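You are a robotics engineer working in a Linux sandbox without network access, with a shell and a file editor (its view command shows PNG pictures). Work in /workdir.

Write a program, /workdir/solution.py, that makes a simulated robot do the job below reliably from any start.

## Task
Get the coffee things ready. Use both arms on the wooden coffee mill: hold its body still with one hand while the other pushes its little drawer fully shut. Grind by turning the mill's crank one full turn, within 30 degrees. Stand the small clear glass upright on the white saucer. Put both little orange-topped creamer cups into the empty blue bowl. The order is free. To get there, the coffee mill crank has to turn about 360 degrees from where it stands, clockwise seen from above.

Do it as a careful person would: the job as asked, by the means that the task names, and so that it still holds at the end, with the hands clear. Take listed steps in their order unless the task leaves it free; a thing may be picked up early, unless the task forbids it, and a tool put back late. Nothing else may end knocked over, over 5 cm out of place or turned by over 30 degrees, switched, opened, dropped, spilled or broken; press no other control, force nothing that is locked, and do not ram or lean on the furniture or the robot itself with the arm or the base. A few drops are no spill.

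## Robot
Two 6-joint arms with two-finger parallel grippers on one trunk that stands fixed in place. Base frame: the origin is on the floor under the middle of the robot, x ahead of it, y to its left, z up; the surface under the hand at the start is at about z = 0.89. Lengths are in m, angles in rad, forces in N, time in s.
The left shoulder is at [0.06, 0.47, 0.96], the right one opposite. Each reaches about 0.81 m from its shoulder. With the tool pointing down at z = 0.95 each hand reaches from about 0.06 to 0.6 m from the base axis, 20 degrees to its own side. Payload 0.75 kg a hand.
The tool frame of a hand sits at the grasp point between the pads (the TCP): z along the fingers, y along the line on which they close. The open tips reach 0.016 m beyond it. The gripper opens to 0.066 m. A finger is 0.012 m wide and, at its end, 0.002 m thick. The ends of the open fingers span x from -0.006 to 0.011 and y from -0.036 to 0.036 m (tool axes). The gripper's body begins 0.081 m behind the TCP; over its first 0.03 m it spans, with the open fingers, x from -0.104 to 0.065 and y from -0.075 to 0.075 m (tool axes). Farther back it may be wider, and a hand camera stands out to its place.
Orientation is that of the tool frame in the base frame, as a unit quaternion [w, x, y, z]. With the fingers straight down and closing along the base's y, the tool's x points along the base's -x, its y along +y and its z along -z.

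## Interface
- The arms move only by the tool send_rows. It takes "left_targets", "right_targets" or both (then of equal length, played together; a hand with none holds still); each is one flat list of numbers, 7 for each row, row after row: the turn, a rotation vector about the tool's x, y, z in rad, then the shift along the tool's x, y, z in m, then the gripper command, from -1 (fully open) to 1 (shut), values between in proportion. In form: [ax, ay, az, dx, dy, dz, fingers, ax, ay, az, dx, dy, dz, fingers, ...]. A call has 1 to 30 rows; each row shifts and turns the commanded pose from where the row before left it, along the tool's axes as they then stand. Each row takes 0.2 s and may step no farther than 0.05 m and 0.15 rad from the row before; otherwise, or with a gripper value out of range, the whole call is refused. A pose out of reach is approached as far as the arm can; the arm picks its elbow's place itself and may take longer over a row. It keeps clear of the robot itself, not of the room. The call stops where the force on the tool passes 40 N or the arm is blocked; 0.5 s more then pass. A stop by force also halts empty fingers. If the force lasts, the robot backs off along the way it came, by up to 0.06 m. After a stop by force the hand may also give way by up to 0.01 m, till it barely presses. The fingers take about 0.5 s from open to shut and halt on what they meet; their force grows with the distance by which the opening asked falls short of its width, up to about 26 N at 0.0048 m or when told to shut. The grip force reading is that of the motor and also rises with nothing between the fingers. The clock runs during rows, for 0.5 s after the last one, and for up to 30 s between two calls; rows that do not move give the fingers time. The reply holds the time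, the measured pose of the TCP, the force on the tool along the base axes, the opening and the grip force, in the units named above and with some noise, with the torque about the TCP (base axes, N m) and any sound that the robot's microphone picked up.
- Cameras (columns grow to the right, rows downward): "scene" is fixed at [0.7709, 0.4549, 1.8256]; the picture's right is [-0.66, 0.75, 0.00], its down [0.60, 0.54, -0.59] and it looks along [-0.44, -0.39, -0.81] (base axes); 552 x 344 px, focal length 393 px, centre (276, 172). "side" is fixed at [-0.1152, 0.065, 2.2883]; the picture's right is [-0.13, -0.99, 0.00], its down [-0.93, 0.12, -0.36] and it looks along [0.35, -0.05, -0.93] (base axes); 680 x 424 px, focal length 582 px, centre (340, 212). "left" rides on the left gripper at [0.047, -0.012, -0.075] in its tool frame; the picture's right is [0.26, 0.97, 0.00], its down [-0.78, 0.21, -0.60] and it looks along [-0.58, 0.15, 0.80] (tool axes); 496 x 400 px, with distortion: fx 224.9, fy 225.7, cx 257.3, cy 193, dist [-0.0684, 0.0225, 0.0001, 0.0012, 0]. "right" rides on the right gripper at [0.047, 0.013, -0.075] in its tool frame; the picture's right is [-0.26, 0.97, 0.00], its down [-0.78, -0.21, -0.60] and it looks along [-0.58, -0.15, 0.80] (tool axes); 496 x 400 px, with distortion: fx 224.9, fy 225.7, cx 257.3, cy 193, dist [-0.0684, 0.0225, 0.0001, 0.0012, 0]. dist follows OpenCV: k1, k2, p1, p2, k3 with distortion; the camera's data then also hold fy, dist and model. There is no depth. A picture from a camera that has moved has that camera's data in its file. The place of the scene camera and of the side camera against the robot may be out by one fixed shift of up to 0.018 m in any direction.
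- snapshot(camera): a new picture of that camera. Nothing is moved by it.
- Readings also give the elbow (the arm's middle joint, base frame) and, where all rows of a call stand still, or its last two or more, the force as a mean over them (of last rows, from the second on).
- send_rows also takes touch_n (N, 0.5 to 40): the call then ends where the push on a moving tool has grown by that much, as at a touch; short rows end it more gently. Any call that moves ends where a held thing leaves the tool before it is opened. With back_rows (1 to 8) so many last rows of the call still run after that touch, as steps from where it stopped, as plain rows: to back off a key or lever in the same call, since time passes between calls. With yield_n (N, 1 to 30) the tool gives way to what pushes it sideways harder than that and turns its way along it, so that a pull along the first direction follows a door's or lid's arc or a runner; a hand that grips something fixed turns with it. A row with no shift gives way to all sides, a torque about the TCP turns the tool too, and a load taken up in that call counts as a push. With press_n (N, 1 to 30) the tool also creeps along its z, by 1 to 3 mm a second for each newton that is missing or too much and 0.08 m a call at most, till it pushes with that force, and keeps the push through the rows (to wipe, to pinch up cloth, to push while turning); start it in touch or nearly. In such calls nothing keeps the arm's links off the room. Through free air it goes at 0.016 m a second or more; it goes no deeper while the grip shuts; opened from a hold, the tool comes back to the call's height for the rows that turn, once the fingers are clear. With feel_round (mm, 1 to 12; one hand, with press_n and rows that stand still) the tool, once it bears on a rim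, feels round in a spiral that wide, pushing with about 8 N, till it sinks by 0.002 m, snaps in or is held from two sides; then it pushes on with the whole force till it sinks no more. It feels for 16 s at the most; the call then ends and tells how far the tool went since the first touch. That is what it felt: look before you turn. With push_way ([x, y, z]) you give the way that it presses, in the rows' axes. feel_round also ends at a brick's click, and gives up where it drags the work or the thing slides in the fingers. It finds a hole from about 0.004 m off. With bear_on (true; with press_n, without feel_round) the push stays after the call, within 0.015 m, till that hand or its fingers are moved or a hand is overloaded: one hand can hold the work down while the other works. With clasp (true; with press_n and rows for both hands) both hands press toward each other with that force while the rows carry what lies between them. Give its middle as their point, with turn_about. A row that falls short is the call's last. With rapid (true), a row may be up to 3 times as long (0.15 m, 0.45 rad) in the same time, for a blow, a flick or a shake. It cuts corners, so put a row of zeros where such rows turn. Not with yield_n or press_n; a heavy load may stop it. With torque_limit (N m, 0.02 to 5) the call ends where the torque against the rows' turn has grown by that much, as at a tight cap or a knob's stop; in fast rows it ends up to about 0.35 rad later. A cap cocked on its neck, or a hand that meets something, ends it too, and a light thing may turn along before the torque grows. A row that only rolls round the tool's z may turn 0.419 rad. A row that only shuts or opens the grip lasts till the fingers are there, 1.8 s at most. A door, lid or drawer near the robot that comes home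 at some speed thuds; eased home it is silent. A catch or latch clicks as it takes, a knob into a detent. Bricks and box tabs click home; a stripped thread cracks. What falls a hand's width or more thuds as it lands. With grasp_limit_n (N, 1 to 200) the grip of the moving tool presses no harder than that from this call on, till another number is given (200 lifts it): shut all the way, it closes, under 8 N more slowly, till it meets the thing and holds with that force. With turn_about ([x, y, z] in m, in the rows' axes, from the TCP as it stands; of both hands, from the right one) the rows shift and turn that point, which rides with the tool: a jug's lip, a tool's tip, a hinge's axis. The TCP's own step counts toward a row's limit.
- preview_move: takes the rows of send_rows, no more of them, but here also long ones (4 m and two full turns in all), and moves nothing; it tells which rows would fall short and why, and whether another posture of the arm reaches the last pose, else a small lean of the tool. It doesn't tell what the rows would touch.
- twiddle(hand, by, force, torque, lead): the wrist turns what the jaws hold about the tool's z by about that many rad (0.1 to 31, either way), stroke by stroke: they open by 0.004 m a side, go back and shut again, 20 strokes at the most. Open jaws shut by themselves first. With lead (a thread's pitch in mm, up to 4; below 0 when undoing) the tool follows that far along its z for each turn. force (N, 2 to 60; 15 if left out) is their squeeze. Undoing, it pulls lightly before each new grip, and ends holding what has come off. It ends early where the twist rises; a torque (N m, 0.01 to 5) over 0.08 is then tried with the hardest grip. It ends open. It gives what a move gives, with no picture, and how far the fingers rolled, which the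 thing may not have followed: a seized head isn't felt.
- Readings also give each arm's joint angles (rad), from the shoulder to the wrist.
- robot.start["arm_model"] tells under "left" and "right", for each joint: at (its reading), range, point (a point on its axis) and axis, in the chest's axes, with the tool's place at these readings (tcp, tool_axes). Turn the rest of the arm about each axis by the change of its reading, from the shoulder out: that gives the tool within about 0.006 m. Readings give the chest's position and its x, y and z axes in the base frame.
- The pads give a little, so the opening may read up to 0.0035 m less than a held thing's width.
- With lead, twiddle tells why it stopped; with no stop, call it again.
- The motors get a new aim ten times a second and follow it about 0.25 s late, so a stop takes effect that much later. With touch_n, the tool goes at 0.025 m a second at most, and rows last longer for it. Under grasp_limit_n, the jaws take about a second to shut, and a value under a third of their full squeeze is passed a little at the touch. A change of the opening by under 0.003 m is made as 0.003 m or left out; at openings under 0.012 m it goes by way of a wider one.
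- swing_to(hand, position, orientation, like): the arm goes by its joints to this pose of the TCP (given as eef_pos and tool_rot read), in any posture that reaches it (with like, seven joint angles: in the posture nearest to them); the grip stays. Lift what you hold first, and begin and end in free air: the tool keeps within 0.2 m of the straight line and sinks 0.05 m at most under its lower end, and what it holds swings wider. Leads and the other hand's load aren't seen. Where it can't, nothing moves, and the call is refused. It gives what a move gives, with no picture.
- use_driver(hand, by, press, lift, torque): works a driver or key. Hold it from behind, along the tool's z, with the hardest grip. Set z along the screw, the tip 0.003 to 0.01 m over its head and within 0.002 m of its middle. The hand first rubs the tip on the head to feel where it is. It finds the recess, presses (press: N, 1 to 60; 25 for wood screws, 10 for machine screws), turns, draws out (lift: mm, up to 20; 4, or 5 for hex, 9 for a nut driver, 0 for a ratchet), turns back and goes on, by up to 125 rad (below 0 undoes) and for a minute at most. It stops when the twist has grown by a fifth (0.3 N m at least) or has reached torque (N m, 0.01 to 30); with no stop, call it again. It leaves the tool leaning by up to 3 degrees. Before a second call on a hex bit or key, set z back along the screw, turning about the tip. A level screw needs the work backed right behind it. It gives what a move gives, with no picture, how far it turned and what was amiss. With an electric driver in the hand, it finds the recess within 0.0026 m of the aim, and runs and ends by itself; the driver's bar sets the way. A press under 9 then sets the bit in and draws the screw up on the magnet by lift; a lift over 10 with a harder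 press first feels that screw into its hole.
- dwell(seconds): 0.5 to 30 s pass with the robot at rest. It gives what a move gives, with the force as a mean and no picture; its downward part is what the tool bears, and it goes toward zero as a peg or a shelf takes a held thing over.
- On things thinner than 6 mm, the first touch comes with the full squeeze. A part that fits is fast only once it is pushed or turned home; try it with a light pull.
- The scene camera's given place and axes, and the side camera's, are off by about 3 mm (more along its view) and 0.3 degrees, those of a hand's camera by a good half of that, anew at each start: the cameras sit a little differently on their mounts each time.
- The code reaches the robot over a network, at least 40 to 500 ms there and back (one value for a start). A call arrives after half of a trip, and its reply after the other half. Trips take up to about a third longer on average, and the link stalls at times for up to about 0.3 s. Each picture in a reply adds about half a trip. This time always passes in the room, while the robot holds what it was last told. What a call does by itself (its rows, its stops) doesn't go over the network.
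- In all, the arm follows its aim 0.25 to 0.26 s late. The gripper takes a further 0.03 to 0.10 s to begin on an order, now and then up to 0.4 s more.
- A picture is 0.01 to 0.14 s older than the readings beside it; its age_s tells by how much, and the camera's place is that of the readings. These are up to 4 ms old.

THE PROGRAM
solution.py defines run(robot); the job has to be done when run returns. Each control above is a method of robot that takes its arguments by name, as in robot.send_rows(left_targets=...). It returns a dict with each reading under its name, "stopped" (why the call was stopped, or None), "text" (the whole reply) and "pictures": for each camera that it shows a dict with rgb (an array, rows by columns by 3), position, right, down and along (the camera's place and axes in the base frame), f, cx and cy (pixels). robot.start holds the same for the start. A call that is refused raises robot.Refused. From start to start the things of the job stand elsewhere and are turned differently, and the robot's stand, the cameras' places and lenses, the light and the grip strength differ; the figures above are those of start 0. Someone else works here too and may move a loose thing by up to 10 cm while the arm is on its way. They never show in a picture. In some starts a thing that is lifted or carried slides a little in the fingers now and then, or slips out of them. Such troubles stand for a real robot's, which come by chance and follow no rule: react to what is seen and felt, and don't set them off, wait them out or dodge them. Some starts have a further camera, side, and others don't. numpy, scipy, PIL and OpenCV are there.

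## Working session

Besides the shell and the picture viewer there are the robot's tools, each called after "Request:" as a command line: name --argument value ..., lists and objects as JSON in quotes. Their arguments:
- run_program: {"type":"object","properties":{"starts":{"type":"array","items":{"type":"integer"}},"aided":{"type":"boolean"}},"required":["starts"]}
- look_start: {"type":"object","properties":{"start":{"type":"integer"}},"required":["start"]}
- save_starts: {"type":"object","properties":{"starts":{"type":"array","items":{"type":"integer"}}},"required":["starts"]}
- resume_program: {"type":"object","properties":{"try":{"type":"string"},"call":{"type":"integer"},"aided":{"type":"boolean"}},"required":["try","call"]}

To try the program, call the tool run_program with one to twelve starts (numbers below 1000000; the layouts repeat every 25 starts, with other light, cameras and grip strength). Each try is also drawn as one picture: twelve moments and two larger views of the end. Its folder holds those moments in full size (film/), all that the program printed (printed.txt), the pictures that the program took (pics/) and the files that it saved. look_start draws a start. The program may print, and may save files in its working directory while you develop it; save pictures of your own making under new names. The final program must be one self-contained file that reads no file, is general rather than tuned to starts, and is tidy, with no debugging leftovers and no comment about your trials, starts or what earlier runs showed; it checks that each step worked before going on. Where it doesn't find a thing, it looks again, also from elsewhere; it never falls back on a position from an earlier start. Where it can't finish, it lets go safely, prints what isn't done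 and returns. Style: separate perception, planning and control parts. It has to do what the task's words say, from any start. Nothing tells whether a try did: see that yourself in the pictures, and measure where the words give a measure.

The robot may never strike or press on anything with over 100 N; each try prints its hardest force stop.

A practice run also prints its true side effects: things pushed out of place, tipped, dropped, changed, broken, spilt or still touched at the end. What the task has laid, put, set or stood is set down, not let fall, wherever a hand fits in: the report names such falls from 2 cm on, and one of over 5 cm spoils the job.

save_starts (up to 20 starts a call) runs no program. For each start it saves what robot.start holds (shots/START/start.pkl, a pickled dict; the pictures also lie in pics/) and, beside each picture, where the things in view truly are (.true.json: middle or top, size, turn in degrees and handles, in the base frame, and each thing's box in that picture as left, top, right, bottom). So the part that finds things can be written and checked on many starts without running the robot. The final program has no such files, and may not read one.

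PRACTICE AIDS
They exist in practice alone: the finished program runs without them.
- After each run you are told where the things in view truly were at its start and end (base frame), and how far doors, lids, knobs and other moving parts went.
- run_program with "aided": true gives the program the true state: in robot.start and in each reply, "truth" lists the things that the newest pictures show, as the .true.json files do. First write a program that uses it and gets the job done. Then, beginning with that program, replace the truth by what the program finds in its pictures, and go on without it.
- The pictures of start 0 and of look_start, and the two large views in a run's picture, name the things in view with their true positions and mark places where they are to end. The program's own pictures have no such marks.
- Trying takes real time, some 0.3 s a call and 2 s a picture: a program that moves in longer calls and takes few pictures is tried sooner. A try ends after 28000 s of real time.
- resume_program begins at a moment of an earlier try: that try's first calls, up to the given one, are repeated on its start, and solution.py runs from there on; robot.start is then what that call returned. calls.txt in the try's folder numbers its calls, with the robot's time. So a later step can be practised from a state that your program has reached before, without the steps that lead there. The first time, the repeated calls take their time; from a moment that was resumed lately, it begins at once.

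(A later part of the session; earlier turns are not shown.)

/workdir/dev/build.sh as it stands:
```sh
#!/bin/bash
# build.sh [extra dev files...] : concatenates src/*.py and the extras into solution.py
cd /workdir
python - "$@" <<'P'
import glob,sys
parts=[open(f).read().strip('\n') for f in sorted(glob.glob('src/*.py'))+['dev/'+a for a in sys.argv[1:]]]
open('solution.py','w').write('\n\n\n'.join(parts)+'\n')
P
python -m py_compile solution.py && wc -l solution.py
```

```bash
cd /workdir; cat src/j_steps.py; cat dev/cups.py dev/hook.py dev/trace.py
```

```text
# ======================================================================================
# The job: the cups and the glass
# ======================================================================================

class Carry:
    """Takes one thing from the table to its holder."""
    kind = close_up = None

    def __init__(self, bench):
        self.bench, self.scene = bench, bench.scene
        self.grip, self.holder = GRIPS[self.kind], HOLDERS[self.kind]
        self.hand = self.grasp = None

    def run(self):
        foot = self.bench.find(self.kind)
        solids = self.scene.solids(without=[foot])
        self.hand, self.grasp = self.bench.choose(
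            lambda hand: plan_carry(hand.arm, self.kind, foot, partial(self.plan_release, hand.arm), solids, self.bench.bias))
        self.bench.park(self.bench.other(self.hand))
        self.hand.open()
        self.bench.travel(self.hand, self.grip.above(self.grasp))
        self.scene.forget(self.kind, foot, 0.03)
        try:
            self.pick_up()
            self.bring()
            self.set_down()
        except Setback:
            self.give_up()
            raise

    def pick_up(self):
        hand = self.hand
        self.aim_anew()
        hand.follow([self.grip.short_of(self.grasp, 0.05)], 0.012)
        self.aim_anew()
        hand.approach(partial(self.grip.short_of, self.grasp), 0, 0.05)
        hand.shut(self.grip.force)
        if not self.grip.openings[0] < hand.opening < self.grip.openings[1]:
            raise Setback(f"the fingers missed the {self.kind.name}")
        hand.load = self.kind
        hand.shift(0.03 * UP)

    def aim_anew(self):
        foot = self.grasp.position - self.grip.height * UP
        seen = locate(self.hand.view(), self.close_up, foot, 0.025, rises=(-0.014, -0.007, 0, 0.007, 0.014))
        if not seen:
            raise Setback(f"the {self.kind.name} is no longer in front of the hand")
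        self.grasp = replace(self.grasp, position=seen[0] + self.grip.height * UP)

    def bring(self):
        """Brings the thing to just short of the holder, and sees from there where that is."""
        for _ in range(3):
            known = self.scene.feet[self.holder][0]
            self.bench.travel(self.hand, self.hover(known), 0.02)
            seen = locate(self.hand.view(), self.holder, known, 0.12, least_seen=0.2)
            if not seen:
                break
            self.scene.note(self.holder, seen[0])
            if level_distance(seen[0], known) < 0.02:
                return
        raise Setback(f"the {self.holder.name} is not where it was")

    def release(self):
        return required(self.plan_release(self.hand.arm, self.grasp.tilt), f"set the {self.kind.name} down")

    def give_up(self):
        """Puts the thing back if it is still held, and gets clear."""
        hand = self.hand
        self.scene.note(self.kind, self.grasp.position - self.grip.height * UP)
        if hand.load and not hand.dropped():
            clear = TABLE_Z + self.holder.height + self.grip.height + 0.03
            hand.shift(max(clear - hand.pose.position[2], 0) * UP)
            self.bench.travel(hand, self.grasp.shifted(0.025 * UP), 0.02)
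            hand.glide(self.grasp.shifted(0.008 * UP))
            hand.press(-UP, 0.03)
        hand.open()
        hand.shift(self.grip.short_of(hand.aim, 0.04).position - hand.aim.position, 0.06 * UP)


class CupCarry(Carry):
    kind, close_up = CUP, CUP_FROM_LOW_DOWN

    def __init__(self, bench, inside):
        super().__init__(bench)
        self.offsets = [foot - self.scene.feet[BOWL][0] for foot in inside]

    def plan_release(self, arm, tilt):
        bowl = self.scene.feet[BOWL][0]
        inside = [bowl + offset for offset in self.offsets]
        return plan_cup_release(arm, bowl, inside, tilt, self.scene.solids(without=[bowl] + inside))

    def hover(self, bowl):
        entry = self.release()[0]
        return replace(entry, position=bowl - 0.045 * heading(entry.yaw) + (BOWL_HEIGHT + 0.018 + self.grip.height) * UP)

    def set_down(self):
        hand = self.hand
        entry, release = self.release()
        hand.follow([entry.shifted((hand.aim.position[2] - entry.position[2]) * UP)], 0.012)
        for pose in [entry] + entry.steps_to(release, 0.013, 1):
            hand.glide(pose)
        hand.open(CUP_RELEASE_OPENING)
        hand.shift(0.05 * UP, -0.03 * hand.aim.axes[:, 2])


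class GlassCarry(Carry):
    kind, close_up = GLASS, GLASS

    def plan_release(self, arm, tilt):
        saucer = self.scene.feet[SAUCER][0]
        return plan_grip(arm, self.grip, saucer + SAUCER_FLOOR * UP, tilt, self.scene.solids(without=[saucer]))

    def hover(self, saucer):
        release = self.release()
        return release.shifted(0.04 * UP - 0.05 * heading(release.yaw))

    def set_down(self):
        hand, release = self.hand, self.release()
        hand.follow([release.shifted(0.04 * UP), release.shifted(0.022 * UP)], 0.012)
        hand.glide(release.shifted(0.012 * UP))
        if not hand.press(-UP, 0.036):
            raise Setback("the glass met no saucer")
        hand.open()
        self.scene.note(GLASS, release.position - self.grip.height * UP)
        hand.shift(self.grip.short_of(hand.aim, 0.06).position - hand.aim.position, 0.04 * UP)


def cups_in_bowl(bench):
    """Looks into the bowl, and gives the feet of the cups in it."""
    scene = bench.scene
    bowl = bench.find(BOWL)
    _, offsets = best(locate_in_bowl(view, bowl) for view in [bench.last_view] + bench.fixed_views())
    inside = [bowl + offset for offset in offsets]
    scene.feet[CUP] = (inside + scene.loose(CUP))[:CUP.count]
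    return inside


def put_cups_in_bowl(bench):
    for carries_left in range(CUP.count, -1, -1):
        inside = cups_in_bowl(bench)
        if len(inside) == CUP.count:
            return
        if carries_left:
            CupCarry(bench, inside).run()
    raise Setback("a creamer cup has not stayed in the bowl")


def glass_is_on_saucer(bench):
    saucer = bench.find(SAUCER)
    bench.scene.forget(GLASS, saucer, SAUCER_RADIUS)
    found = locate(bench.last_view, GLASS_ON_SAUCER, saucer + SAUCER_FLOOR * UP, 0.025, least_seen=0.3)
    for foot in found:
        bench.scene.note(GLASS, foot)
    return bool(found)


def stand_glass_on_saucer(bench):
    if not glass_is_on_saucer(bench):
        GlassCarry(bench).run()
        if not glass_is_on_saucer(bench):
            raise Setback("the glass doesn't stand on the saucer")


# ======================================================================================
# The job: the mill
# ======================================================================================

DRAWER_SHUT = 0.003
FULL_TURN, TURN_SLACK = 2 * np.pi, np.radians(10)


def shut_drawer(bench):
    if bench.check_mill().drawer < DRAWER_SHUT:
        return
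    pusher = bench.nearer(bench.scene.mill.point(0.3, 0, 0))
    holder = bench.other(pusher)
    hold = come_to_post(bench, holder)
    try:
        holder.approach(hold.backed, 0, 0.07)
        holder.press(-UP, 0.03)
        holder.shut(20)
        if not POST_RADIUS < holder.opening < 4 * POST_RADIUS:
            raise Setback("the fingers missed the post of the mill")
        push_drawer(bench, pusher)
    finally:
        holder.let_go(HOLD_OPENING)
    if bench.check_mill().drawer > DRAWER_SHUT:
        raise Setback("the drawer is still open")


def mill_in_front(bench, hand):
    """The mill as this hand sees it from close by."""
    mill = bench.scene.mill
    found = locate_mill(hand.view(), mill, 0.015, [mill.drawer])
    if found is None:
        raise Setback("the coffee mill is no longer in front of the hand")
    return found


def come_to_post(bench, hand):
    """Brings the hand before the post of the mill's frame, and gives the pose that holds it."""
    bench.check_mill(hand)
    hold = required(plan_hold(hand.arm, bench.check_crank(hand), bench.scene.solids(), bench.bias), "hold the mill")
    hand.open(HOLD_OPENING)
    bench.travel(hand, hold.backed(0.07))
    return replace(hold, position=mill_in_front(bench, hand).point(POST_X, 0, HOLD_HEIGHT))


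def push_drawer(bench, hand):
    scene = bench.scene
    way = required(plan_push(hand.arm, scene.mill, scene.solids(mill=False) + crank_solids(scene.mill)), "push the drawer")
    before = scene.mill.drawer + 0.045
    hand.open(PUSH_OPENING)
    bench.travel(hand, push_pose(scene.mill, before, *way))
    mill = mill_in_front(bench, hand)
    try:
        hand.approach(lambda out: push_pose(mill, out, *way), 0.012, before)
        hand.press(-heading(mill.yaw), 0.045)
        scene.mill = replace(scene.mill, drawer=0.0)
    finally:
        hand.shift(0.05 * heading(mill.yaw))


class Grinding:
    """Turns the crank stroke by stroke, and keeps count of how far it has gone."""

    def __init__(self):
        self.first = None  # the crank's first angle against the mill's body
        self.turned = 0.0

    @property
    def remaining(self):
        return FULL_TURN - self.turned

    def count(self, bench, mill):
        angle = mill.crank - mill.yaw
        self.first = angle if self.first is None else self.first
        self.turned += wrap(self.first - angle - self.turned)
        bench.scene.mill = mill

    def __call__(self, bench):
        hand = bench.nearer(bench.scene.mill.foot)
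        for slack in TURN_SLACK * np.array([1.4, 1.4, 2]):
            bench.check_mill(hand)
            self.count(bench, bench.check_crank(hand))
            if self.remaining < slack:
                return
            hand = self.go_round(bench, hand)
        raise Setback("the crank doesn't come round")

    def go_round(self, bench, last):
        """Makes strokes till the turn is full, and gives the hand that made the last one."""
        def plan(hand):
            cost, stroke = plan_stroke(hand.arm, bench.scene.mill, self.remaining, bench.scene.solids(mill=False))
            return cost + 0.4 * (hand is not last), stroke

        for _ in range(12):
            if self.remaining < TURN_SLACK:
                break
            hand, stroke = bench.choose(plan)
            if hand is not last:
                bench.check_mill(hand)
            self.make_stroke(bench, hand, stroke)
            last = hand
        return last

    def see_knob(self, bench, hand):
        """Counts up to where the knob is now. Gives the mill, shifted to carry it just there."""
        scene = bench.scene
        knob = locate_knob(hand.view(), scene.mill)
        if knob is None:
            raise Setback("the crank's knob is not in front of the hand")
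        self.count(bench, with_knob(scene.mill, knob))
        return replace(scene.mill, foot=scene.mill.foot + knob - scene.mill.knob())

    def make_stroke(self, bench, hand, stroke):
        hand.open(KNOB_OPENING)
        bench.travel(hand, stroke.at(bench.scene.mill, 0)[0].backed(KNOB_SHORT))
        mill = self.see_knob(bench, hand)
        if self.remaining < TURN_SLACK:
            return
        stroke = replace(stroke, sweep=min(stroke.sweep, self.remaining))
        try:
            hand.approach(stroke.at(mill, 0)[0].backed, 0, KNOB_SHORT)
            hand.shut(12)
            if not 0.016 < hand.opening < 0.032:
                raise Setback("the fingers missed the crank's knob")
            lag = hand.aim.position - hand.pose.position
            hand.follow([stroke.at(mill, share)[0].shifted(lag) for share in np.linspace(0, 1, 9)[1:]], 0.012)
            self.count(bench, replace(bench.scene.mill, crank=with_knob(mill, hand.pose.position).crank))
        finally:
            hand.let_go(KNOB_OPENING)
        self.see_knob(bench, hand)


# ======================================================================================
# The job as a whole
# ======================================================================================

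def attempt(bench, step):
    """Does a step, looking over the table anew after each setback. True if it is done."""
    for bench.bias in (0.0, 0.35, -0.35, 0.15, -0.15, 0.0):
        try:
            if not bench.scene.complete():
                bench.survey()
            step(bench)
            return True
        except Setback as setback:
            print("Setback:", setback)
    return False


def run(robot):
    bench = Bench(robot)
    steps = {"the creamer cups are not in the bowl": put_cups_in_bowl,
             "the glass is not to be seen": lambda bench: bench.find(GLASS),
             "the mill's drawer is not shut": shut_drawer,
             "the crank has not gone round": Grinding(),
             "the glass is not on the saucer": stand_glass_on_saucer,
             "the hands are not back at rest": Bench.park_both}
    for complaint, step in steps.items():
        if not attempt(bench, step):
            print("Not done:", complaint)
_sd=CupCarry.set_down
def _state(h,tag):
    h.robot.snapshot(camera='scene'); LOG.pop()
    b=np.array(TRUTH['cereal bowl'][0]['centre']); b[2]=TABLE_Z; f=heading(h.aim.yaw); s=heading(h.aim.yaw+np.pi/2)
    loc=lambda p:[int(round(x*1e3)) for x in ((p-b)@f,(p-b)@s,p[2]-TABLE_Z)]
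    _say('  ',tag,'tcp',loc(h.pose.position),'aim',loc(h.aim.position),[(loc(np.array(t['centre'])),t['tilt']) for t in TRUTH['creamer cup'] if level_distance(t['centre'],b)<.12],'bowl',TRUTH['cereal bowl'][0]['tilt'])
def _sd2(self):
    h=self.hand; f=Hand._send
    def g(hh,rows,**o):
        try: f(hh,rows,**o)
        finally: _state(hh,'w%.0f'%(hh.opening*1e3))
    e,r=self.release(); b=self.scene.feet[BOWL][0]; _say('   plan tilt %.0f->%.0f'%(np.degrees(self.grasp.tilt),np.degrees(r.tilt)),((e.position-b)*1e3).round(),((r.position-b)*1e3).round())
    _state(h,'hover'); Hand._send=g
    try: _sd(self)
    finally: Hand._send=f
CupCarry.set_down=_sd2
def _run(robot):
    bench=Bench(robot); bench.survey()
    for k in range(3):
        try: put_cups_in_bowl(bench); break
        except Setback as s:
            print('Setback',s)
            if 'front' not in str(s): break
import pickle
np.set_printoptions(precision=4,suppress=True,linewidth=170)
QUIET=False; LOG=[]; TRUTH={}; LAST={}
class Spy:
    def __init__(s,robot):
        s._r=robot; s.start=robot.start; s.Refused=robot.Refused; s._note(robot.start); s.n=0
    def _note(s,r):
        if 'clock' in r: LAST.update({k:v for k,v in r.items() if k not in('pictures','arm_model')})
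        if r.get('truth'):
            for n in {t['name'] for t in r['truth']}: TRUTH[n]=[t for t in r['truth'] if t['name']==n]
    def __getattr__(s,name):
        def call(**kw):
            r=getattr(s._r,name)(**kw); s._note(r); s.n+=1
            if name=='snapshot':
                c=kw['camera']; pic=dict(r['pictures'][c])
                LOG.append(dict(tag='%s %d'%(c,s.n),h=c,cam=c,pic=pic,r=dict(LAST),truth={k:list(v) for k,v in TRUTH.items()}))
            if r.get('stopped') and not QUIET: print('   !! stopped',s.n,r['stopped'])
            return r
        return call
def dump(robot): pickle.dump(dict(log=LOG,start=robot.start),open('log.pkl','wb'))
def true_foot(n,k=0): return np.array(TRUTH[n][k]['centre'][:2]+[TABLE_Z])
def brief(n): return [{k:v for k,v in t.items() if k not in('name','size','box','handles','axis','pivot','moves','shut_open')} for t in TRUTH.get(n,[])]
def show(h,tag=''): print('  ',tag,h.side,'t',LAST['clock'],'p',h.pose.position,'lag',((h.pose.position-h.aim.position)*1e3).round(1),'F',LAST[h.side+'_wrist_force'],'w',h.opening,LAST[h.side+'_grip_force'])
def _err(name,foot):
    if name not in TRUTH: return '?'
    d=min((np.array(foot)-np.array(t['centre'][:2]+[TABLE_Z]) for t in TRUTH[name]),key=np.linalg.norm)
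    return (d*1e3).round().astype(int).tolist()
_NAMES={'creamer cup':'creamer cup','blue bowl':'cereal bowl','saucer':'saucer','glass':'small glass'}
_TR=open('trace.txt','w'); _print=print
def _say(*a): _print('%4.0f #%d'%(LAST['clock'],len(LOG)-1),*a,file=_TR,flush=True)
def print(*a): _say(*a); _print('%.0f'%LAST['clock'],*a)
def _wrap(name,after):
    f=globals()[name]
    def g(*a,**k):
        r=f(*a,**k); LOG[-1].setdefault('calls',[]).append((name,[('low' if x is CUP_FROM_LOW_DOWN else 'on' if x is GLASS_ON_SAUCER else x.name) if isinstance(x,Kind) else vars(x) if isinstance(x,Place) else x for x in a[1:]],k)); after(r,*a,**k); return r
    globals()[name]=g
def _now(n): return TRUTH[n][0]['now'] if n in TRUTH else 0
_wrap('locate',lambda r,v,kind,*a,**k:_say(kind.name,[_err(_NAMES[kind.name],f) for f in r]))
_wrap('locate_in_bowl',lambda r,v,b:_say('inbowl %.2f'%r[0],[(o[:2]*1e3).round().astype(int).tolist() for o in r[1]]))
_wrap('locate_mill',lambda r,*a:_say('mill',r and (_err('hand coffee mill',r.foot),'yaw %.0f dr %.1f/%.1f'%(np.degrees(r.yaw),r.drawer*1e3,_now('coffee mill drawer')*1e3))))
_wrap('locate_crank',lambda r,*a:_say('crank',r and '%.0f/%.0f'%((90-np.degrees(r.crank-r.yaw))%360,_now('coffee mill crank'))))
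_wrap('locate_knob',lambda r,v,m:_say('knob',r is not None and (((r-m.knob())*1e3).round().astype(int).tolist(),'cr %.0f/%.0f'%((90-np.degrees(with_knob(m,r).crank-m.yaw))%360,_now('coffee mill crank')))))
_shut=Hand.shut
def _shut2(h,f): _shut(h,f); _say('shut',h.side,h.opening,'tilt %.0f'%np.degrees(h.pose.tilt),'z %.0f'%((h.pose.position[2]-TABLE_Z)*1e3))
Hand.shut=_shut2
_press=Hand.press
def _press2(h,way,far,*a):
    p=h.pose.position; r=_press(h,way,far,*a); _say('press',r,'%.0f'%((h.pose.position-p)@way*1e3),'lag %.0f'%((h.aim.position-h.pose.position)@way*1e3)); return r
Hand.press=_press2
_send=Hand._send; MOVES=[]
def _send2(h,rows,**o):
    c=h._commanded[0]; a=h.aim
    try: _send(h,rows,**o)
    finally:
        extra=[l for l in LAST['text'].split('\n') if not l.startswith(('left_','right_','clock','chest','truth')) and l.strip() and 'joints allow' not in l and 'stops so far' not in l]
        if extra and not LAST['stopped']: _say('   ',str(extra)[:160])
        MOVES.append(dict(side=h.side,t=LAST['clock'],n=len(rows),cmd=c,aim=(a.position,a.yaw,a.tilt),pos=h.pose.position,yaw=h.pose.yaw,tilt=h.pose.tilt,F=LAST[h.side+'_wrist_force'],w=h.opening,extra=extra,q=LAST[h.side+'_joint angles'],stretch=h.arm.stretch(h.pose),ways=h.slack.ways))
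Hand._send=_send2
_run=run
def run(robot):
    robot=Spy(robot)
    try: _run(robot)
    finally: dump(robot); pickle.dump(MOVES,open('moves.pkl','wb'))
```

```bash
cd /workdir; dev/build.sh hook.py trace.py cups.py
```

```text
1886 solution.py
```

Request:
run_program --starts '[7,11,23,9,17,3,6,16]' --aided true

```text
start 7: the program ran to its end; ended at 154 s after 90 calls; force stops 0; side effects: none; picture: runs/020_start7/film.png
truly, at the start (base frame, m): hand coffee mill middle [0.402, -0.1, 0.981], turned -150.0 degrees; coffee mill drawer middle [0.368, -0.041, 0.924], slid to 0.06 (shut 0.0, open 0.08); coffee mill crank middle [0.352, -0.129, 1.103], turned to -0.0 degrees (shut 0.0, open 360.0); small glass middle [0.33, -0.38, 0.935], turned 171.0 degrees; saucer middle [0.502, -0.3, 0.902], turned -90.0 degrees; creamer cup middle [0.332, 0.246, 0.911], turned 109.0 degrees; cereal bowl middle [0.628, -0.015, 0.92], turned 15.0 degrees; creamer cup middle [0.288, 0.104, 0.911], turned 8.0 degrees; basting brush middle [0.565, -0.586, 0.897], turned 90.0 degrees; coffee mill hopper middle [0.402, -0.1, 1.011], turned 90.0 degrees; cream jug middle [0.646, -0.35, 0.955], turned -90.0 degrees
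truly, at the end (base frame, m): hand coffee mill middle [0.402, -0.1, 0.981], turned -150.0 degrees; coffee mill drawer middle [0.368, -0.041, 0.924], slid to 0.06 (shut 0.0, open 0.08); coffee mill crank middle [0.352, -0.129, 1.103], turned to -0.0 degrees (shut 0.0, open 360.0); small glass middle [0.33, -0.38, 0.935], turned 171.0 degrees; saucer middle [0.502, -0.3, 0.902], turned -90.0 degrees; creamer cup middle [0.637, -0.028, 0.919], turned 160.0 degrees; cereal bowl middle [0.626, -0.015, 0.92], turned 10.0 degrees; creamer cup middle [0.603, 0.002, 0.929], turned 55.0 degrees; basting brush middle [0.565, -0.586, 0.897], turned 90.0 degrees; coffee mill hopper middle [0.402, -0.1, 1.011], turned 90.0 degrees; cream jug middle [0.646, -0.35, 0.955], turned -90.0 degrees
truly, parts that move: coffee mill drawer slides from 0 (shut) to 80 (open) mm: 60 at the start, 60 to 60 on the way, 60 at the end; coffee mill crank turns from 0 (shut) to 360 (open) degrees: -0 at the start, -0 to -0 on the way, -0 at the end; thermometer button slides from 0 (shut) to 4 (open) mm: -0 at the start, -0 to -0 on the way, -0 at the end; kitchen scale tare button slides from 0 (shut) to 2 (open) mm: -0 at the start, -0 to -0 on the way, -0 at the end
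24 Setback the creamer cup is no longer in front of the hand

start 11: the program ran to its end; ended at 49 s after 38 calls; force stops 0; side effects: none; picture: runs/020_start11/film.png
truly, at the start (base frame, m): hand coffee mill middle [0.549, -0.05, 0.981], turned -150.0 degrees; coffee mill drawer middle [0.515, 0.009, 0.924], slid to 0.06 (shut 0.0, open 0.08); coffee mill crank middle [0.499, -0.079, 1.103], turned to -0.0 degrees (shut 0.0, open 360.0); small glass middle [0.427, -0.251, 0.935], turned 56.0 degrees; saucer middle [0.626, -0.267, 0.902], turned 174.0 degrees; creamer cup middle [0.647, 0.324, 0.911], turned -63.0 degrees; cereal bowl middle [0.738, 0.152, 0.92], turned -178.0 degrees; creamer cup middle [0.405, 0.307, 0.911], turned -29.0 degrees; basting brush middle [0.565, -0.536, 0.897], turned 90.0 degrees; oil dish middle [0.565, -0.71, 0.908], turned 90.0 degrees
truly, at the end (base frame, m): hand coffee mill middle [0.549, -0.05, 0.981], turned -150.0 degrees; coffee mill drawer middle [0.515, 0.009, 0.924], slid to 0.06 (shut 0.0, open 0.08); coffee mill crank middle [0.499, -0.079, 1.103], turned to -0.0 degrees (shut 0.0, open 360.0); small glass middle [0.427, -0.251, 0.935], turned 56.0 degrees; saucer middle [0.626, -0.267, 0.902], turned 174.0 degrees; creamer cup middle [0.647, 0.324, 0.911], turned -63.0 degrees; cereal bowl middle [0.738, 0.152, 0.92], turned -178.0 degrees; creamer cup middle [0.405, 0.307, 0.911], turned -29.0 degrees; probe thermometer middle [0.77, 0.338, 0.899], turned 90.0 degrees; thermometer button middle [0.77, 0.256, 0.912], slid to -0.0 (shut 0.0, open 0.004); basting brush middle [0.565, -0.536, 0.897], turned 90.0 degrees; coffee mill hopper middle [0.549, -0.05, 1.011], turned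 90.0 degrees; mixing bowl middle [0.99, 0.28, 0.933], turned 90.0 degrees; oil dish middle [0.565, -0.71, 0.908], turned 90.0 degrees
truly, parts that move: coffee mill drawer slides from 0 (shut) to 80 (open) mm: 60 at the start, 60 to 60 on the way, 60 at the end; coffee mill crank turns from 0 (shut) to 360 (open) degrees: -0 at the start, -0 to -0 on the way, -0 at the end; thermometer button slides from 0 (shut) to 4 (open) mm: -0 at the start, -0 to -0 on the way, -0 at the end; kitchen scale tare button slides from 0 (shut) to 2 (open) mm: -0 at the start, -0 to -0 on the way, -0 at the end
21 Setback the creamer cup is no longer in front of the hand
35 Setback the creamer cup is no longer in front of the hand
49 Setback the creamer cup is no longer in front of the hand

start 23: the program ran to its end; ended at 100 s after 92 calls; force stops 0; side effects: none; picture: runs/020_start23/film.png
truly, at the start (base frame, m): hand coffee mill middle [0.508, -0.05, 0.981], turned -150.0 degrees; coffee mill drawer middle [0.474, 0.009, 0.924], slid to 0.06 (shut 0.0, open 0.08); coffee mill crank middle [0.458, -0.079, 1.103], turned to -0.0 degrees (shut 0.0, open 360.0); small glass middle [0.495, -0.306, 0.935], turned 90.0 degrees; saucer middle [0.608, -0.25, 0.902], turned -90.0 degrees; creamer cup middle [0.447, 0.304, 0.911], turned 57.0 degrees; cereal bowl middle [0.746, 0.2, 0.92], turned 12.0 degrees; creamer cup middle [0.459, 0.121, 0.911], turned -172.0 degrees
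truly, at the end (base frame, m): hand coffee mill middle [0.508, -0.05, 0.981], turned -150.0 degrees; coffee mill drawer middle [0.474, 0.009, 0.924], slid to 0.06 (shut 0.0, open 0.08); coffee mill crank middle [0.458, -0.079, 1.103], turned to -0.0 degrees (shut 0.0, open 360.0); small glass middle [0.495, -0.306, 0.935], turned 90.0 degrees; saucer middle [0.608, -0.25, 0.902], turned -90.0 degrees; creamer cup middle [0.761, 0.195, 0.919], turned 78.0 degrees; cereal bowl middle [0.744, 0.201, 0.92], turned 17.0 degrees; creamer cup middle [0.72, 0.212, 0.928], turned -137.0 degrees
truly, parts that move: coffee mill drawer slides from 0 (shut) to 80 (open) mm: 60 at the start, 60 to 60 on the way, 60 at the end; coffee mill crank turns from 0 (shut) to 360 (open) degrees: -0 at the start, -0 to -0 on the way, -0 at the end; thermometer button slides from 0 (shut) to 4 (open) mm: -0 at the start, -0 to -0 on the way, -0 at the end; kitchen scale tare button slides from 0 (shut) to 2 (open) mm: -0 at the start, -0 to -0 on the way, -0 at the end
19 Setback the creamer cup is no longer in front of the hand

start 9: the program ran to its end; ended at 83 s after 60 calls; force stops 0; side effects: none; picture: runs/020_start9/film.png
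truly, at the start (base frame, m): hand coffee mill middle [0.582, -0.1, 0.981], turned -150.0 degrees; coffee mill drawer middle [0.548, -0.041, 0.924], slid to 0.06 (shut 0.0, open 0.08); coffee mill crank middle [0.532, -0.129, 1.103], turned to -0.0 degrees (shut 0.0, open 360.0); small glass middle [0.461, -0.257, 0.935], turned -9.0 degrees; saucer middle [0.64, -0.386, 0.902], turned 85.0 degrees; creamer cup middle [0.643, 0.271, 0.911], turned -86.0 degrees; cereal bowl middle [0.689, 0.128, 0.92], turned -129.0 degrees; creamer cup middle [0.462, 0.076, 0.911], turned -154.0 degrees; basting brush middle [0.615, -0.586, 0.897], turned 90.0 degrees
truly, at the end (base frame, m): hand coffee mill middle [0.582, -0.1, 0.981], turned -150.0 degrees; coffee mill drawer middle [0.548, -0.041, 0.924], slid to 0.06 (shut 0.0, open 0.08); coffee mill crank middle [0.532, -0.129, 1.103], turned to -0.0 degrees (shut 0.0, open 360.0); small glass middle [0.461, -0.257, 0.935], turned -9.0 degrees; saucer middle [0.64, -0.386, 0.902], turned 85.0 degrees; creamer cup middle [0.643, 0.271, 0.911], turned -86.0 degrees; cereal bowl middle [0.689, 0.128, 0.92], turned -128.0 degrees; creamer cup middle [0.702, 0.12, 0.917], turned -124.0 degrees; probe thermometer middle [0.82, 0.288, 0.899], turned 90.0 degrees; thermometer button middle [0.82, 0.206, 0.912], slid to -0.0 (shut 0.0, open 0.004); coffee mill hopper middle [0.582, -0.1, 1.011], turned 90.0 degrees; mixing bowl middle [1.04, 0.23, 0.933], turned 90.0 degrees; basting brush middle [0.615, -0.586, 0.897], turned 90.0 degrees
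truly, parts that move: coffee mill drawer slides from 0 (shut) to 80 (open) mm: 60 at the start, 60 to 60 on the way, 60 at the end; coffee mill crank turns from 0 (shut) to 360 (open) degrees: -0 at the start, -0 to -0 on the way, -0 at the end; thermometer button slides from 0 (shut) to 4 (open) mm: -0 at the start, -0 to -0 on the way, -0 at the end; kitchen scale tare button slides from 0 (shut) to 2 (open) mm: -0 at the start, -0 to -0 on the way, -0 at the end
83 Setback the fingers missed the creamer cup

start 17: the program ran to its end; ended at 110 s after 76 calls; force stops 0; side effects: none; picture: runs/020_start17/film.png
truly, at the start (base frame, m): hand coffee mill middle [0.45, -0.012, 0.981], turned -150.0 degrees; coffee mill drawer middle [0.416, 0.047, 0.924], slid to 0.06 (shut 0.0, open 0.08); coffee mill crank middle [0.4, -0.041, 1.103], turned to -0.0 degrees (shut 0.0, open 360.0); small glass middle [0.328, -0.203, 0.935], turned 88.0 degrees; saucer middle [0.52, -0.3, 0.902], turned 76.0 degrees; creamer cup middle [0.553, 0.281, 0.911], turned -66.0 degrees; cereal bowl middle [0.693, 0.081, 0.92], turned 70.0 degrees; creamer cup middle [0.314, 0.152, 0.911], turned -67.0 degrees; basting brush middle [0.565, -0.536, 0.897], turned 90.0 degrees; oil dish middle [0.565, -0.71, 0.908], turned 90.0 degrees
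truly, at the end (base frame, m): hand coffee mill middle [0.45, -0.012, 0.981], turned -150.0 degrees; coffee mill drawer middle [0.416, 0.047, 0.924], slid to 0.06 (shut 0.0, open 0.08); coffee mill crank middle [0.4, -0.041, 1.103], turned to -0.0 degrees (shut 0.0, open 360.0); small glass middle [0.328, -0.203, 0.935], turned 88.0 degrees; saucer middle [0.52, -0.3, 0.902], turned 76.0 degrees; creamer cup middle [0.667, 0.092, 0.928], turned -51.0 degrees; cereal bowl middle [0.693, 0.081, 0.92], turned 69.0 degrees; creamer cup middle [0.707, 0.072, 0.918], turned -19.0 degrees; basting brush middle [0.565, -0.536, 0.897], turned 90.0 degrees; oil dish middle [0.565, -0.71, 0.908], turned 90.0 degrees
truly, parts that move: coffee mill drawer slides from 0 (shut) to 80 (open) mm: 60 at the start, 60 to 60 on the way, 60 at the end; coffee mill crank turns from 0 (shut) to 360 (open) degrees: -0 at the start, -0 to -0 on the way, -0 at the end; thermometer button slides from 0 (shut) to 4 (open) mm: -0 at the start, -0 to -0 on the way, -0 at the end; kitchen scale tare button slides from 0 (shut) to 2 (open) mm: -0 at the start, -0 to -0 on the way, -0 at the end

start 3: the program ran to its end; ended at 99 s after 78 calls; force stops 0; side effects: none; picture: runs/020_start3/film.png
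truly, at the start (base frame, m): hand coffee mill middle [0.556, 0.05, 0.981], turned -150.0 degrees; coffee mill drawer middle [0.522, 0.109, 0.924], slid to 0.06 (shut 0.0, open 0.08); coffee mill crank middle [0.506, 0.021, 1.103], turned to -0.0 degrees (shut 0.0, open 360.0); small glass middle [0.345, -0.152, 0.935], turned 170.0 degrees; saucer middle [0.56, -0.215, 0.902], turned -162.0 degrees; creamer cup middle [0.536, 0.297, 0.911], turned 1.0 degrees; cereal bowl middle [0.757, 0.234, 0.92], turned 171.0 degrees; creamer cup middle [0.464, 0.237, 0.911], turned 168.0 degrees; basting brush middle [0.565, -0.436, 0.897], turned 90.0 degrees; oil dish middle [0.565, -0.61, 0.908], turned 90.0 degrees
truly, at the end (base frame, m): hand coffee mill middle [0.556, 0.05, 0.981], turned -150.0 degrees; coffee mill drawer middle [0.522, 0.109, 0.924], slid to 0.06 (shut 0.0, open 0.08); coffee mill crank middle [0.506, 0.021, 1.103], turned to -0.0 degrees (shut 0.0, open 360.0); small glass middle [0.345, -0.152, 0.935], turned 170.0 degrees; saucer middle [0.56, -0.215, 0.902], turned -162.0 degrees; creamer cup middle [0.728, 0.239, 0.929], turned 20.0 degrees; cereal bowl middle [0.757, 0.234, 0.92], turned 171.0 degrees; creamer cup middle [0.771, 0.225, 0.919], turned 163.0 degrees; basting brush middle [0.565, -0.436, 0.897], turned 90.0 degrees; oil dish middle [0.565, -0.61, 0.908], turned 90.0 degrees
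truly, parts that move: coffee mill drawer slides from 0 (shut) to 80 (open) mm: 60 at the start, 60 to 60 on the way, 60 at the end; coffee mill crank turns from 0 (shut) to 360 (open) degrees: -0 at the start, -0 to -0 on the way, -0 at the end; thermometer button slides from 0 (shut) to 4 (open) mm: -0 at the start, -0 to -0 on the way, -0 at the end; kitchen scale tare button slides from 0 (shut) to 2 (open) mm: -0 at the start, -0 to -0 on the way, -0 at the end

start 6: the program ran to its end; ended at 97 s after 81 calls; force stops 0; side effects: none; picture: runs/020_start6/film.png
truly, at the start (base frame, m): hand coffee mill middle [0.5, 0.037, 0.981], turned -150.0 degrees; coffee mill drawer middle [0.466, 0.096, 0.924], slid to 0.06 (shut 0.0, open 0.08); coffee mill crank middle [0.45, 0.008, 1.103], turned to -0.0 degrees (shut 0.0, open 360.0); small glass middle [0.487, -0.301, 0.935], turned 180.0 degrees; saucer middle [0.564, -0.186, 0.902], turned 92.0 degrees; creamer cup middle [0.568, 0.369, 0.911], turned 152.0 degrees; cereal bowl middle [0.741, 0.218, 0.92], turned 130.0 degrees; creamer cup middle [0.421, 0.419, 0.911], turned 60.0 degrees; coffee mill hopper middle [0.5, 0.037, 1.011], turned 90.0 degrees; oil dish middle [0.615, -0.56, 0.908], turned 90.0 degrees; basting brush middle [0.615, -0.386, 0.897], turned 90.0 degrees
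truly, at the end (base frame, m): hand coffee mill middle [0.5, 0.037, 0.981], turned -150.0 degrees; coffee mill drawer middle [0.466, 0.096, 0.924], slid to 0.06 (shut 0.0, open 0.08); coffee mill crank middle [0.45, 0.008, 1.103], turned to -0.0 degrees (shut 0.0, open 360.0); small glass middle [0.487, -0.301, 0.935], turned 180.0 degrees; saucer middle [0.564, -0.186, 0.902], turned 92.0 degrees; creamer cup middle [0.715, 0.228, 0.928], turned 163.0 degrees; cereal bowl middle [0.74, 0.218, 0.92], turned 127.0 degrees; creamer cup middle [0.758, 0.214, 0.92], turned 75.0 degrees; oil dish middle [0.615, -0.56, 0.908], turned 90.0 degrees; basting brush middle [0.615, -0.386, 0.897], turned 90.0 degrees
truly, parts that move: coffee mill drawer slides from 0 (shut) to 80 (open) mm: 60 at the start, 60 to 60 on the way, 60 at the end; coffee mill crank turns from 0 (shut) to 360 (open) degrees: -0 at the start, -0 to -0 on the way, -0 at the end; thermometer button slides from 0 (shut) to 4 (open) mm: -0 at the start, -0 to -0 on the way, -0 at the end; kitchen scale tare button slides from 0 (shut) to 2 (open) mm: -0 at the start, -0 to -0 on the way, -0 at the end

start 16: the program ran to its end; ended at 123 s after 81 calls; force stops 0; side effects: none; picture: runs/020_start16/film.png
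truly, at the start (base frame, m): hand coffee mill middle [0.412, -0.05, 0.981], turned -150.0 degrees; coffee mill drawer middle [0.378, 0.009, 0.924], slid to 0.06 (shut 0.0, open 0.08); coffee mill crank middle [0.362, -0.079, 1.103], turned to -0.0 degrees (shut 0.0, open 360.0); small glass middle [0.313, -0.211, 0.935], turned -31.0 degrees; saucer middle [0.469, -0.274, 0.902], turned -114.0 degrees; creamer cup middle [0.386, 0.137, 0.911], turned 110.0 degrees; cereal bowl middle [0.66, 0.068, 0.92], turned -44.0 degrees; creamer cup middle [0.29, 0.141, 0.911], turned 70.0 degrees; basting brush middle [0.565, -0.536, 0.897], turned 90.0 degrees; oil dish middle [0.565, -0.71, 0.908], turned 90.0 degrees
truly, at the end (base frame, m): hand coffee mill middle [0.412, -0.05, 0.981], turned -150.0 degrees; coffee mill drawer middle [0.378, 0.009, 0.924], slid to 0.06 (shut 0.0, open 0.08); coffee mill crank middle [0.362, -0.079, 1.103], turned to -0.0 degrees (shut 0.0, open 360.0); small glass middle [0.313, -0.211, 0.935], turned -31.0 degrees; saucer middle [0.469, -0.274, 0.902], turned -114.0 degrees; creamer cup middle [0.636, 0.085, 0.948], turned 150.0 degrees; cereal bowl middle [0.66, 0.068, 0.92], turned -44.0 degrees; creamer cup middle [0.672, 0.057, 0.917], turned 62.0 degrees; basting brush middle [0.565, -0.536, 0.897], turned 90.0 degrees; oil dish middle [0.565, -0.71, 0.908], turned 90.0 degrees
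truly, parts that move: coffee mill drawer slides from 0 (shut) to 80 (open) mm: 60 at the start, 60 to 60 on the way, 60 at the end; coffee mill crank turns from 0 (shut) to 360 (open) degrees: -0 at the start, -0 to -0 on the way, -0 at the end; thermometer button slides from 0 (shut) to 4 (open) mm: -0 at the start, -0 to -0 on the way, -0 at the end
```

```bash
cd /workdir; for s in 11 9 16 7 23; do echo == $s; cat runs/020_start$s/trace.txt; done
```

```text
== 11
   7 #2 blue bowl [[4, 5, -1]]
  10 #4 inbowl 0.64 []
  10 #4 inbowl 0.92 []
  10 #4 inbowl 0.91 []
  14 #5 creamer cup [[3, 1, 0]]
  16 #6 creamer cup [[62, -25, 10], [-1, 0, 6]]
  18 #7 creamer cup []
  21 #7 Setback the creamer cup is no longer in front of the hand
  22 #8 blue bowl [[5, 5, 0]]
  25 #10 inbowl 0.65 []
  25 #10 inbowl 0.92 []
  25 #10 inbowl 0.91 []
  29 #11 creamer cup [[1, 0, 1]]
  30 #12 creamer cup [[2, 1, 0]]
  32 #13 creamer cup []
  35 #13 Setback the creamer cup is no longer in front of the hand
  37 #14 blue bowl [[3, 4, 0]]
  40 #16 inbowl 0.65 []
  40 #16 inbowl 0.92 []
  40 #16 inbowl 0.91 []
  43 #17 creamer cup [[3, 0, 0]]
  45 #18 creamer cup [[-3, 0, 6]]
  47 #19 creamer cup []
  49 #19 Setback the creamer cup is no longer in front of the hand
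== 9
   8 #2 blue bowl [[2, 5, -4]]
  11 #4 inbowl 0.69 []
  11 #4 inbowl 0.85 []
  11 #4 inbowl 0.92 []
  15 #5 creamer cup [[1, 0, 0]]
  18 #6 creamer cup [[-1, 1, 2], [0, 0, 1]]
  20 #7 creamer cup [[-1, 2, 2], [-1, 2, 2]]
  30 #7 shut left 0.0478 tilt 45 z 38
  35 #8 blue bowl [[-1, 1, 0]]
  35 #8    plan tilt 45->55 [ 5. -3. 96.] [ 5. -3. 55.]
  35 #8    hover tcp [-46, 4, 109] aim [-45, 5, 107] [([-44, 5, 93], 14)] bowl 0
  38 #8    w47 tcp [4, 3, 110] aim [5, 1, 107] [([6, 3, 95], 14)] bowl 0
  39 #8    w47 tcp [4, 2, 94] aim [5, -1, 93] [([6, 2, 78], 13)] bowl 0
  41 #8    w47 tcp [5, 0, 85] aim [6, -2, 85] [([6, 1, 69], 13)] bowl 0
  42 #8    w47 tcp [5, 0, 76] aim [6, -2, 76] [([6, 1, 60], 13)] bowl 0
  44 #8    w47 tcp [5, 0, 65] aim [5, -1, 66] [([7, 0, 49], 13)] bowl 0
  45 #8    w47 tcp [5, 0, 56] aim [5, -1, 56] [([7, 0, 41], 14)] bowl 0
  47 #8    w56 tcp [5, 0, 55] aim [5, -1, 56] [([15, -1, 27], 0)] bowl 0
  50 #8    w56 tcp [-21, 1, 116] aim [-20, 0, 123] [([15, -1, 27], 0)] bowl 0
  53 #9 blue bowl [[2, 5, -3]]
  56 #11 inbowl 0.65 [[9, -5]]
  56 #11 inbowl 0.85 [[11, -5]]
  56 #11 inbowl 0.92 [[13, -9]]
  60 #12 creamer cup [[0, 2, 1]]
  65 #13 creamer cup [[-2, 2, 4]]
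  67 #14 creamer cup [[39, 2, 17], [-3, 2, 3]]
  78 #14 shut left 0.0 tilt 45 z 53
  83 #14 Setback the fingers missed the creamer cup
== 16
   8 #2 blue bowl [[-3, -4, -7]]
  12 #4 inbowl 0.67 []
  12 #4 inbowl 0.80 []
  12 #4 inbowl 1.00 []
  17 #5 creamer cup [[1, 7, -2], [2, 2, -1]]
  22 #6 creamer cup [[2, 3, 3], [1, 3, 3]]
  24 #7 creamer cup [[1, 3, 2], [1, 3, 2]]
  32 #7 shut left 0.0475 tilt 45 z 37
  40 #8 blue bowl [[-2, -1, -7]]
  40 #8    plan tilt 45->55 [ 5. -3. 96.] [ 5. -3. 55.]
  40 #8    hover tcp [-46, -6, 103] aim [-45, -5, 104] [([-41, -7, 95], 12)] bowl 0
  43 #8    w48 tcp [5, -4, 104] aim [5, -2, 104] [([11, -5, 95], 12)] bowl 0
  45 #8    w48 tcp [5, -3, 90] aim [5, 0, 90] [([10, -4, 80], 11)] bowl 0
  46 #8    w48 tcp [5, -1, 80] aim [5, 0, 80] [([10, -2, 70], 11)] bowl 0
  48 #8    w48 tcp [5, -1, 69] aim [5, -1, 69] [([11, -1, 58], 11)] bowl 0
  50 #8    w48 tcp [5, -1, 59] aim [5, -2, 60] [([10, -2, 50], 11)] bowl 0
  52 #8    w48 tcp [5, 0, 54] aim [5, -3, 49] [([11, -1, 45], 12)] bowl 0
  55 #8    w56 tcp [6, -1, 54] aim [5, -3, 49] [([10, -2, 27], 0)] bowl 0
  58 #8    w56 tcp [-19, -1, 117] aim [-19, -1, 121] [([10, -2, 27], 0)] bowl 0
  62 #9 blue bowl [[-4, -4, -8]]
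  66 #11 inbowl 0.68 [[3, -3]]
  66 #11 inbowl 0.80 [[5, -5]]
  66 #11 inbowl 1.00 [[9, -7]]
  70 #12 creamer cup [[-2, 6, -3]]
  78 #13 creamer cup [[-7, 1, -1], [-7, 0, -2]]
  80 #14 creamer cup [[-7, 1, -1], [-8, 2, -1]]
  89 #14 shut left 0.0473 tilt 45 z 35
  95 #15 blue bowl [[-2, -1, -6]]
  95 #15    plan tilt 45->45 [-37.  25.  97.] [-20.  14.  59.]
  95 #15    hover tcp [-47, -8, 103] aim [-46, -6, 103] [([-42, -9, 90], 4), ([10, -2, 27], 0)] bowl 0
  98 #15    w48 tcp [-46, -4, 103] aim [-46, -2, 103] [([-42, -6, 91], 4), ([10, -2, 27], 0)] bowl 0
 100 #15    w48 tcp [-46, 0, 91] aim [-46, 0, 91] [([-42, -2, 78], 4), ([10, -2, 27], 0)] bowl 0
 102 #15    w48 tcp [-40, 0, 83] aim [-40, -1, 82] [([-35, -2, 70], 4), ([10, -2, 27], 0)] bowl 0
 104 #15    w48 tcp [-36, 0, 79] aim [-36, -3, 72] [([-30, -2, 67], 8), ([11, -2, 27], 0)] bowl 0
 106 #15    w45 tcp [-29, -4, 67] aim [-31, -4, 55] [([-25, -5, 64], 24), ([16, -2, 27], 0)] bowl 0
 108 #15    w43 tcp [-26, -5, 55] aim [-28, -3, 42] [([-27, -5, 63], 32), ([15, -3, 27], 0)] bowl 0
 110 #15    w55 tcp [-24, -3, 55] aim [-27, -2, 42] [([-32, 0, 58], 44), ([16, -2, 29], 3)] bowl 3
 113 #15    w56 tcp [-45, -2, 123] aim [-46, -4, 126] [([-29, 1, 58], 42), ([16, -2, 27], 0)] bowl 0
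 118 #16 blue bowl [[-4, -4, -8]]
 122 #18 inbowl 0.68 [[-17, 17], [15, -5]]
 122 #18 inbowl 0.80 [[-17, 15], [13, -15]]
 122 #18 inbowl 1.00 [[11, -11], [-33, 21]]
== 7
   9 #2 blue bowl [[-1, -4, -10]]
  13 #4 inbowl 0.68 []
  13 #4 inbowl 0.82 []
  13 #4 inbowl 1.00 []
  17 #5 creamer cup [[2, 3, -4]]
  21 #6 creamer cup []
  24 #6 Setback the creamer cup is no longer in front of the hand
  27 #7 blue bowl [[0, -4, -10]]
  32 #9 inbowl 0.69 []
  32 #9 inbowl 0.82 []
  32 #9 inbowl 1.00 []
  36 #10 creamer cup [[1, 0, -6], [-3, -1, -4]]
  38 #11 creamer cup [[4, 5, -5], [1, 1, -7]]
  42 #12 creamer cup [[-5, 2, -2]]
  45 #13 creamer cup [[-5, 3, -2], [-8, 3, -2]]
  54 #13 shut left 0.0473 tilt 44 z 31
  61 #14 blue bowl [[-1, -5, -9]]
  61 #14    plan tilt 45->60 [ 2. -2. 96.] [ 2. -2. 61.]
  61 #14    hover tcp [-43, 0, 102] aim [-42, -4, 101] [([-39, 2, 97], 16)] bowl 0
  64 #14    w47 tcp [7, -1, 105] aim [6, -4, 101] [([9, 0, 99], 16)] bowl 0
  66 #14    w47 tcp [6, -5, 92] aim [5, -7, 83] [([9, -3, 87], 16)] bowl 0
  68 #14    w47 tcp [6, -5, 67] aim [4, -7, 67] [([9, -4, 60], 16)] bowl 0
  70 #14    w47 tcp [6, -5, 65] aim [4, -7, 64] [([9, -4, 59], 16)] bowl 0
  72 #14    w47 tcp [6, -5, 55] aim [4, -6, 52] [([9, -4, 50], 16)] bowl 0
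  73 #14    w56 tcp [7, -4, 53] aim [5, -6, 52] [([13, -3, 29], 2)] bowl 2
  76 #14    w56 tcp [-18, -3, 110] aim [-20, -3, 118] [([13, -3, 27], 0)] bowl 0
  81 #15 blue bowl [[-1, -4, -10]]
  85 #17 inbowl 0.68 [[5, -9]]
  85 #17 inbowl 0.82 [[5, -9]]
  85 #17 inbowl 1.00 [[7, -11]]
  90 #18 creamer cup [[4, 2, -4]]
 111 #19 creamer cup [[-7, 1, -3]]
 113 #20 creamer cup [[-6, 1, -3]]
 122 #20 shut left 0.0475 tilt 52 z 31
 129 #21 blue bowl [[-1, -4, -9]]
 129 #21    plan tilt 53->58 [-36.  31.  97.] [-23.  20.  65.]
 129 #21    hover tcp [-42, -2, 100] aim [-43, -4, 101] [([13, -3, 27], 0), ([-41, -1, 95], 7)] bowl 0
 133 #21    w48 tcp [-46, -2, 92] aim [-46, -4, 101] [([13, -3, 27], 0), ([-45, 0, 86], 5)] bowl 0
 134 #21    w48 tcp [-45, -3, 92] aim [-45, -6, 97] [([13, -3, 27], 0), ([-45, -2, 86], 6)] bowl 0
 136 #21    w48 tcp [-39, -5, 81] aim [-40, -8, 82] [([13, -3, 27], 0), ([-39, -4, 74], 6)] bowl 0
 138 #21    w48 tcp [-34, -6, 68] aim [-34, -7, 68] [([14, -4, 27], 0), ([-32, -4, 61], 6)] bowl 0
 140 #21    w48 tcp [-29, -5, 57] aim [-29, -5, 56] [([16, -3, 29], 7), ([-29, -4, 51], 6)] bowl 0
 142 #21    w56 tcp [-28, -4, 58] aim [-29, -4, 56] [([17, -3, 29], 7), ([-29, -2, 39], 18)] bowl 0
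 145 #21    w56 tcp [-53, -1, 117] aim [-53, -4, 124] [([17, -3, 29], 7), ([-29, -2, 39], 18)] bowl 0
 149 #22 blue bowl [[-1, -4, -10]]
 153 #24 inbowl 0.69 [[-21, 17], [9, -11]]
 153 #24 inbowl 0.82 [[-23, 13], [11, -21]]
 153 #24 inbowl 1.00 [[11, -13], [-29, 21]]
== 23
   7 #2 blue bowl [[3, 2, -10]]
  10 #4 inbowl 0.68 []
  10 #4 inbowl 0.94 []
  10 #4 inbowl 0.96 []
  12 #5 creamer cup [[-7, -4, -6]]
  15 #6 creamer cup [[7, -6, 9]]
  16 #7 creamer cup []
  19 #7 Setback the creamer cup is no longer in front of the hand
  21 #8 blue bowl [[4, 4, -9]]
  24 #10 inbowl 0.71 []
  24 #10 inbowl 0.94 []
  24 #10 inbowl 0.96 []
  27 #11 creamer cup [[-5, -2, -4]]
  28 #12 creamer cup [[-7, -9, -6]]
  31 #13 creamer cup [[7, -5, 10]]
  33 #14 creamer cup [[8, -2, 9], [8, -2, 9]]
  38 #14 shut left 0.0475 tilt 45 z 46
  43 #15 blue bowl [[12, 23, -13]]
  45 #16 blue bowl [[12, 23, -13]]
  45 #16    plan tilt 45->60 [ 3. -1. 96.] [ 3. -1. 61.]
  45 #16    hover tcp [-42, 24, 100] aim [-42, 26, 98] [([-41, -2, 95], 22)] bowl 0
  47 #16    w48 tcp [7, 24, 101] aim [7, 26, 98] [([7, 0, 96], 22)] bowl 0
  48 #16    w48 tcp [6, 24, 81] aim [6, 27, 80] [([5, 0, 75], 21)] bowl 0
  49 #16    w48 tcp [7, 26, 71] aim [7, 28, 71] [([7, 1, 66], 21)] bowl 0
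  50 #16    w48 tcp [7, 27, 60] aim [7, 28, 60] [([7, 1, 54], 21)] bowl 0
  51 #16    w48 tcp [8, 27, 54] aim [7, 27, 48] [([8, 2, 49], 22)] bowl 0
  52 #16    w55 tcp [8, 28, 54] aim [7, 27, 48] [([14, 1, 27], 0)] bowl 0
  55 #16    w56 tcp [-18, 29, 115] aim [-18, 28, 119] [([14, 1, 27], 0)] bowl 0
  58 #17 blue bowl [[2, 4, -10]]
  61 #19 inbowl 0.70 [[7, -7]]
  61 #19 inbowl 0.94 [[13, -5]]
  61 #19 inbowl 0.96 [[13, -7]]
  64 #20 creamer cup [[-7, 4, -6]]
  70 #21 creamer cup [[4, 9, 1], [4, 9, 1]]
  71 #22 creamer cup [[5, 10, 1], [7, 8, -1]]
  77 #22 shut left 0.0475 tilt 45 z 36
  83 #23 blue bowl [[8, 18, -11]]
  83 #23    plan tilt 45->50 [-45.  16.  97.] [-29.  10.  65.]
  83 #23    hover tcp [-44, 4, 101] aim [-45, 4, 101] [([14, 1, 27], 0), ([-42, -17, 99], 11)] bowl 0
  85 #23    w47 tcp [-45, 18, 96] aim [-46, 20, 101] [([14, 1, 27], 0), ([-43, -2, 94], 10)] bowl 0
  86 #23    w47 tcp [-48, 20, 85] aim [-47, 21, 90] [([14, 1, 27], 0), ([-46, -1, 83], 10)] bowl 0
  88 #23    w47 tcp [-40, 19, 81] aim [-40, 21, 79] [([14, 1, 27], 0), ([-38, -2, 78], 11)] bowl 0
  89 #23    w47 tcp [-35, 20, 64] aim [-35, 21, 63] [([15, 1, 27], 0), ([-33, -1, 62], 11)] bowl 0
  90 #23    w47 tcp [-29, 20, 54] aim [-29, 21, 51] [([18, 1, 29], 8), ([-27, -1, 51], 11)] bowl 0
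  91 #23    w56 tcp [-26, 22, 54] aim [-27, 20, 51] [([18, 0, 29], 8), ([-26, 1, 38], 17)] bowl 0
  93 #23    w56 tcp [-48, 22, 119] aim [-49, 22, 123] [([18, 0, 29], 8), ([-26, 2, 38], 17)] bowl 0
  96 #24 blue bowl [[3, 4, -10]]
  99 #26 inbowl 0.70 [[-23, 13], [11, -5]]
  99 #26 inbowl 0.94 [[-27, 11], [21, -5]]
  99 #26 inbowl 0.96 [[-25, 13], [21, -9]]
```

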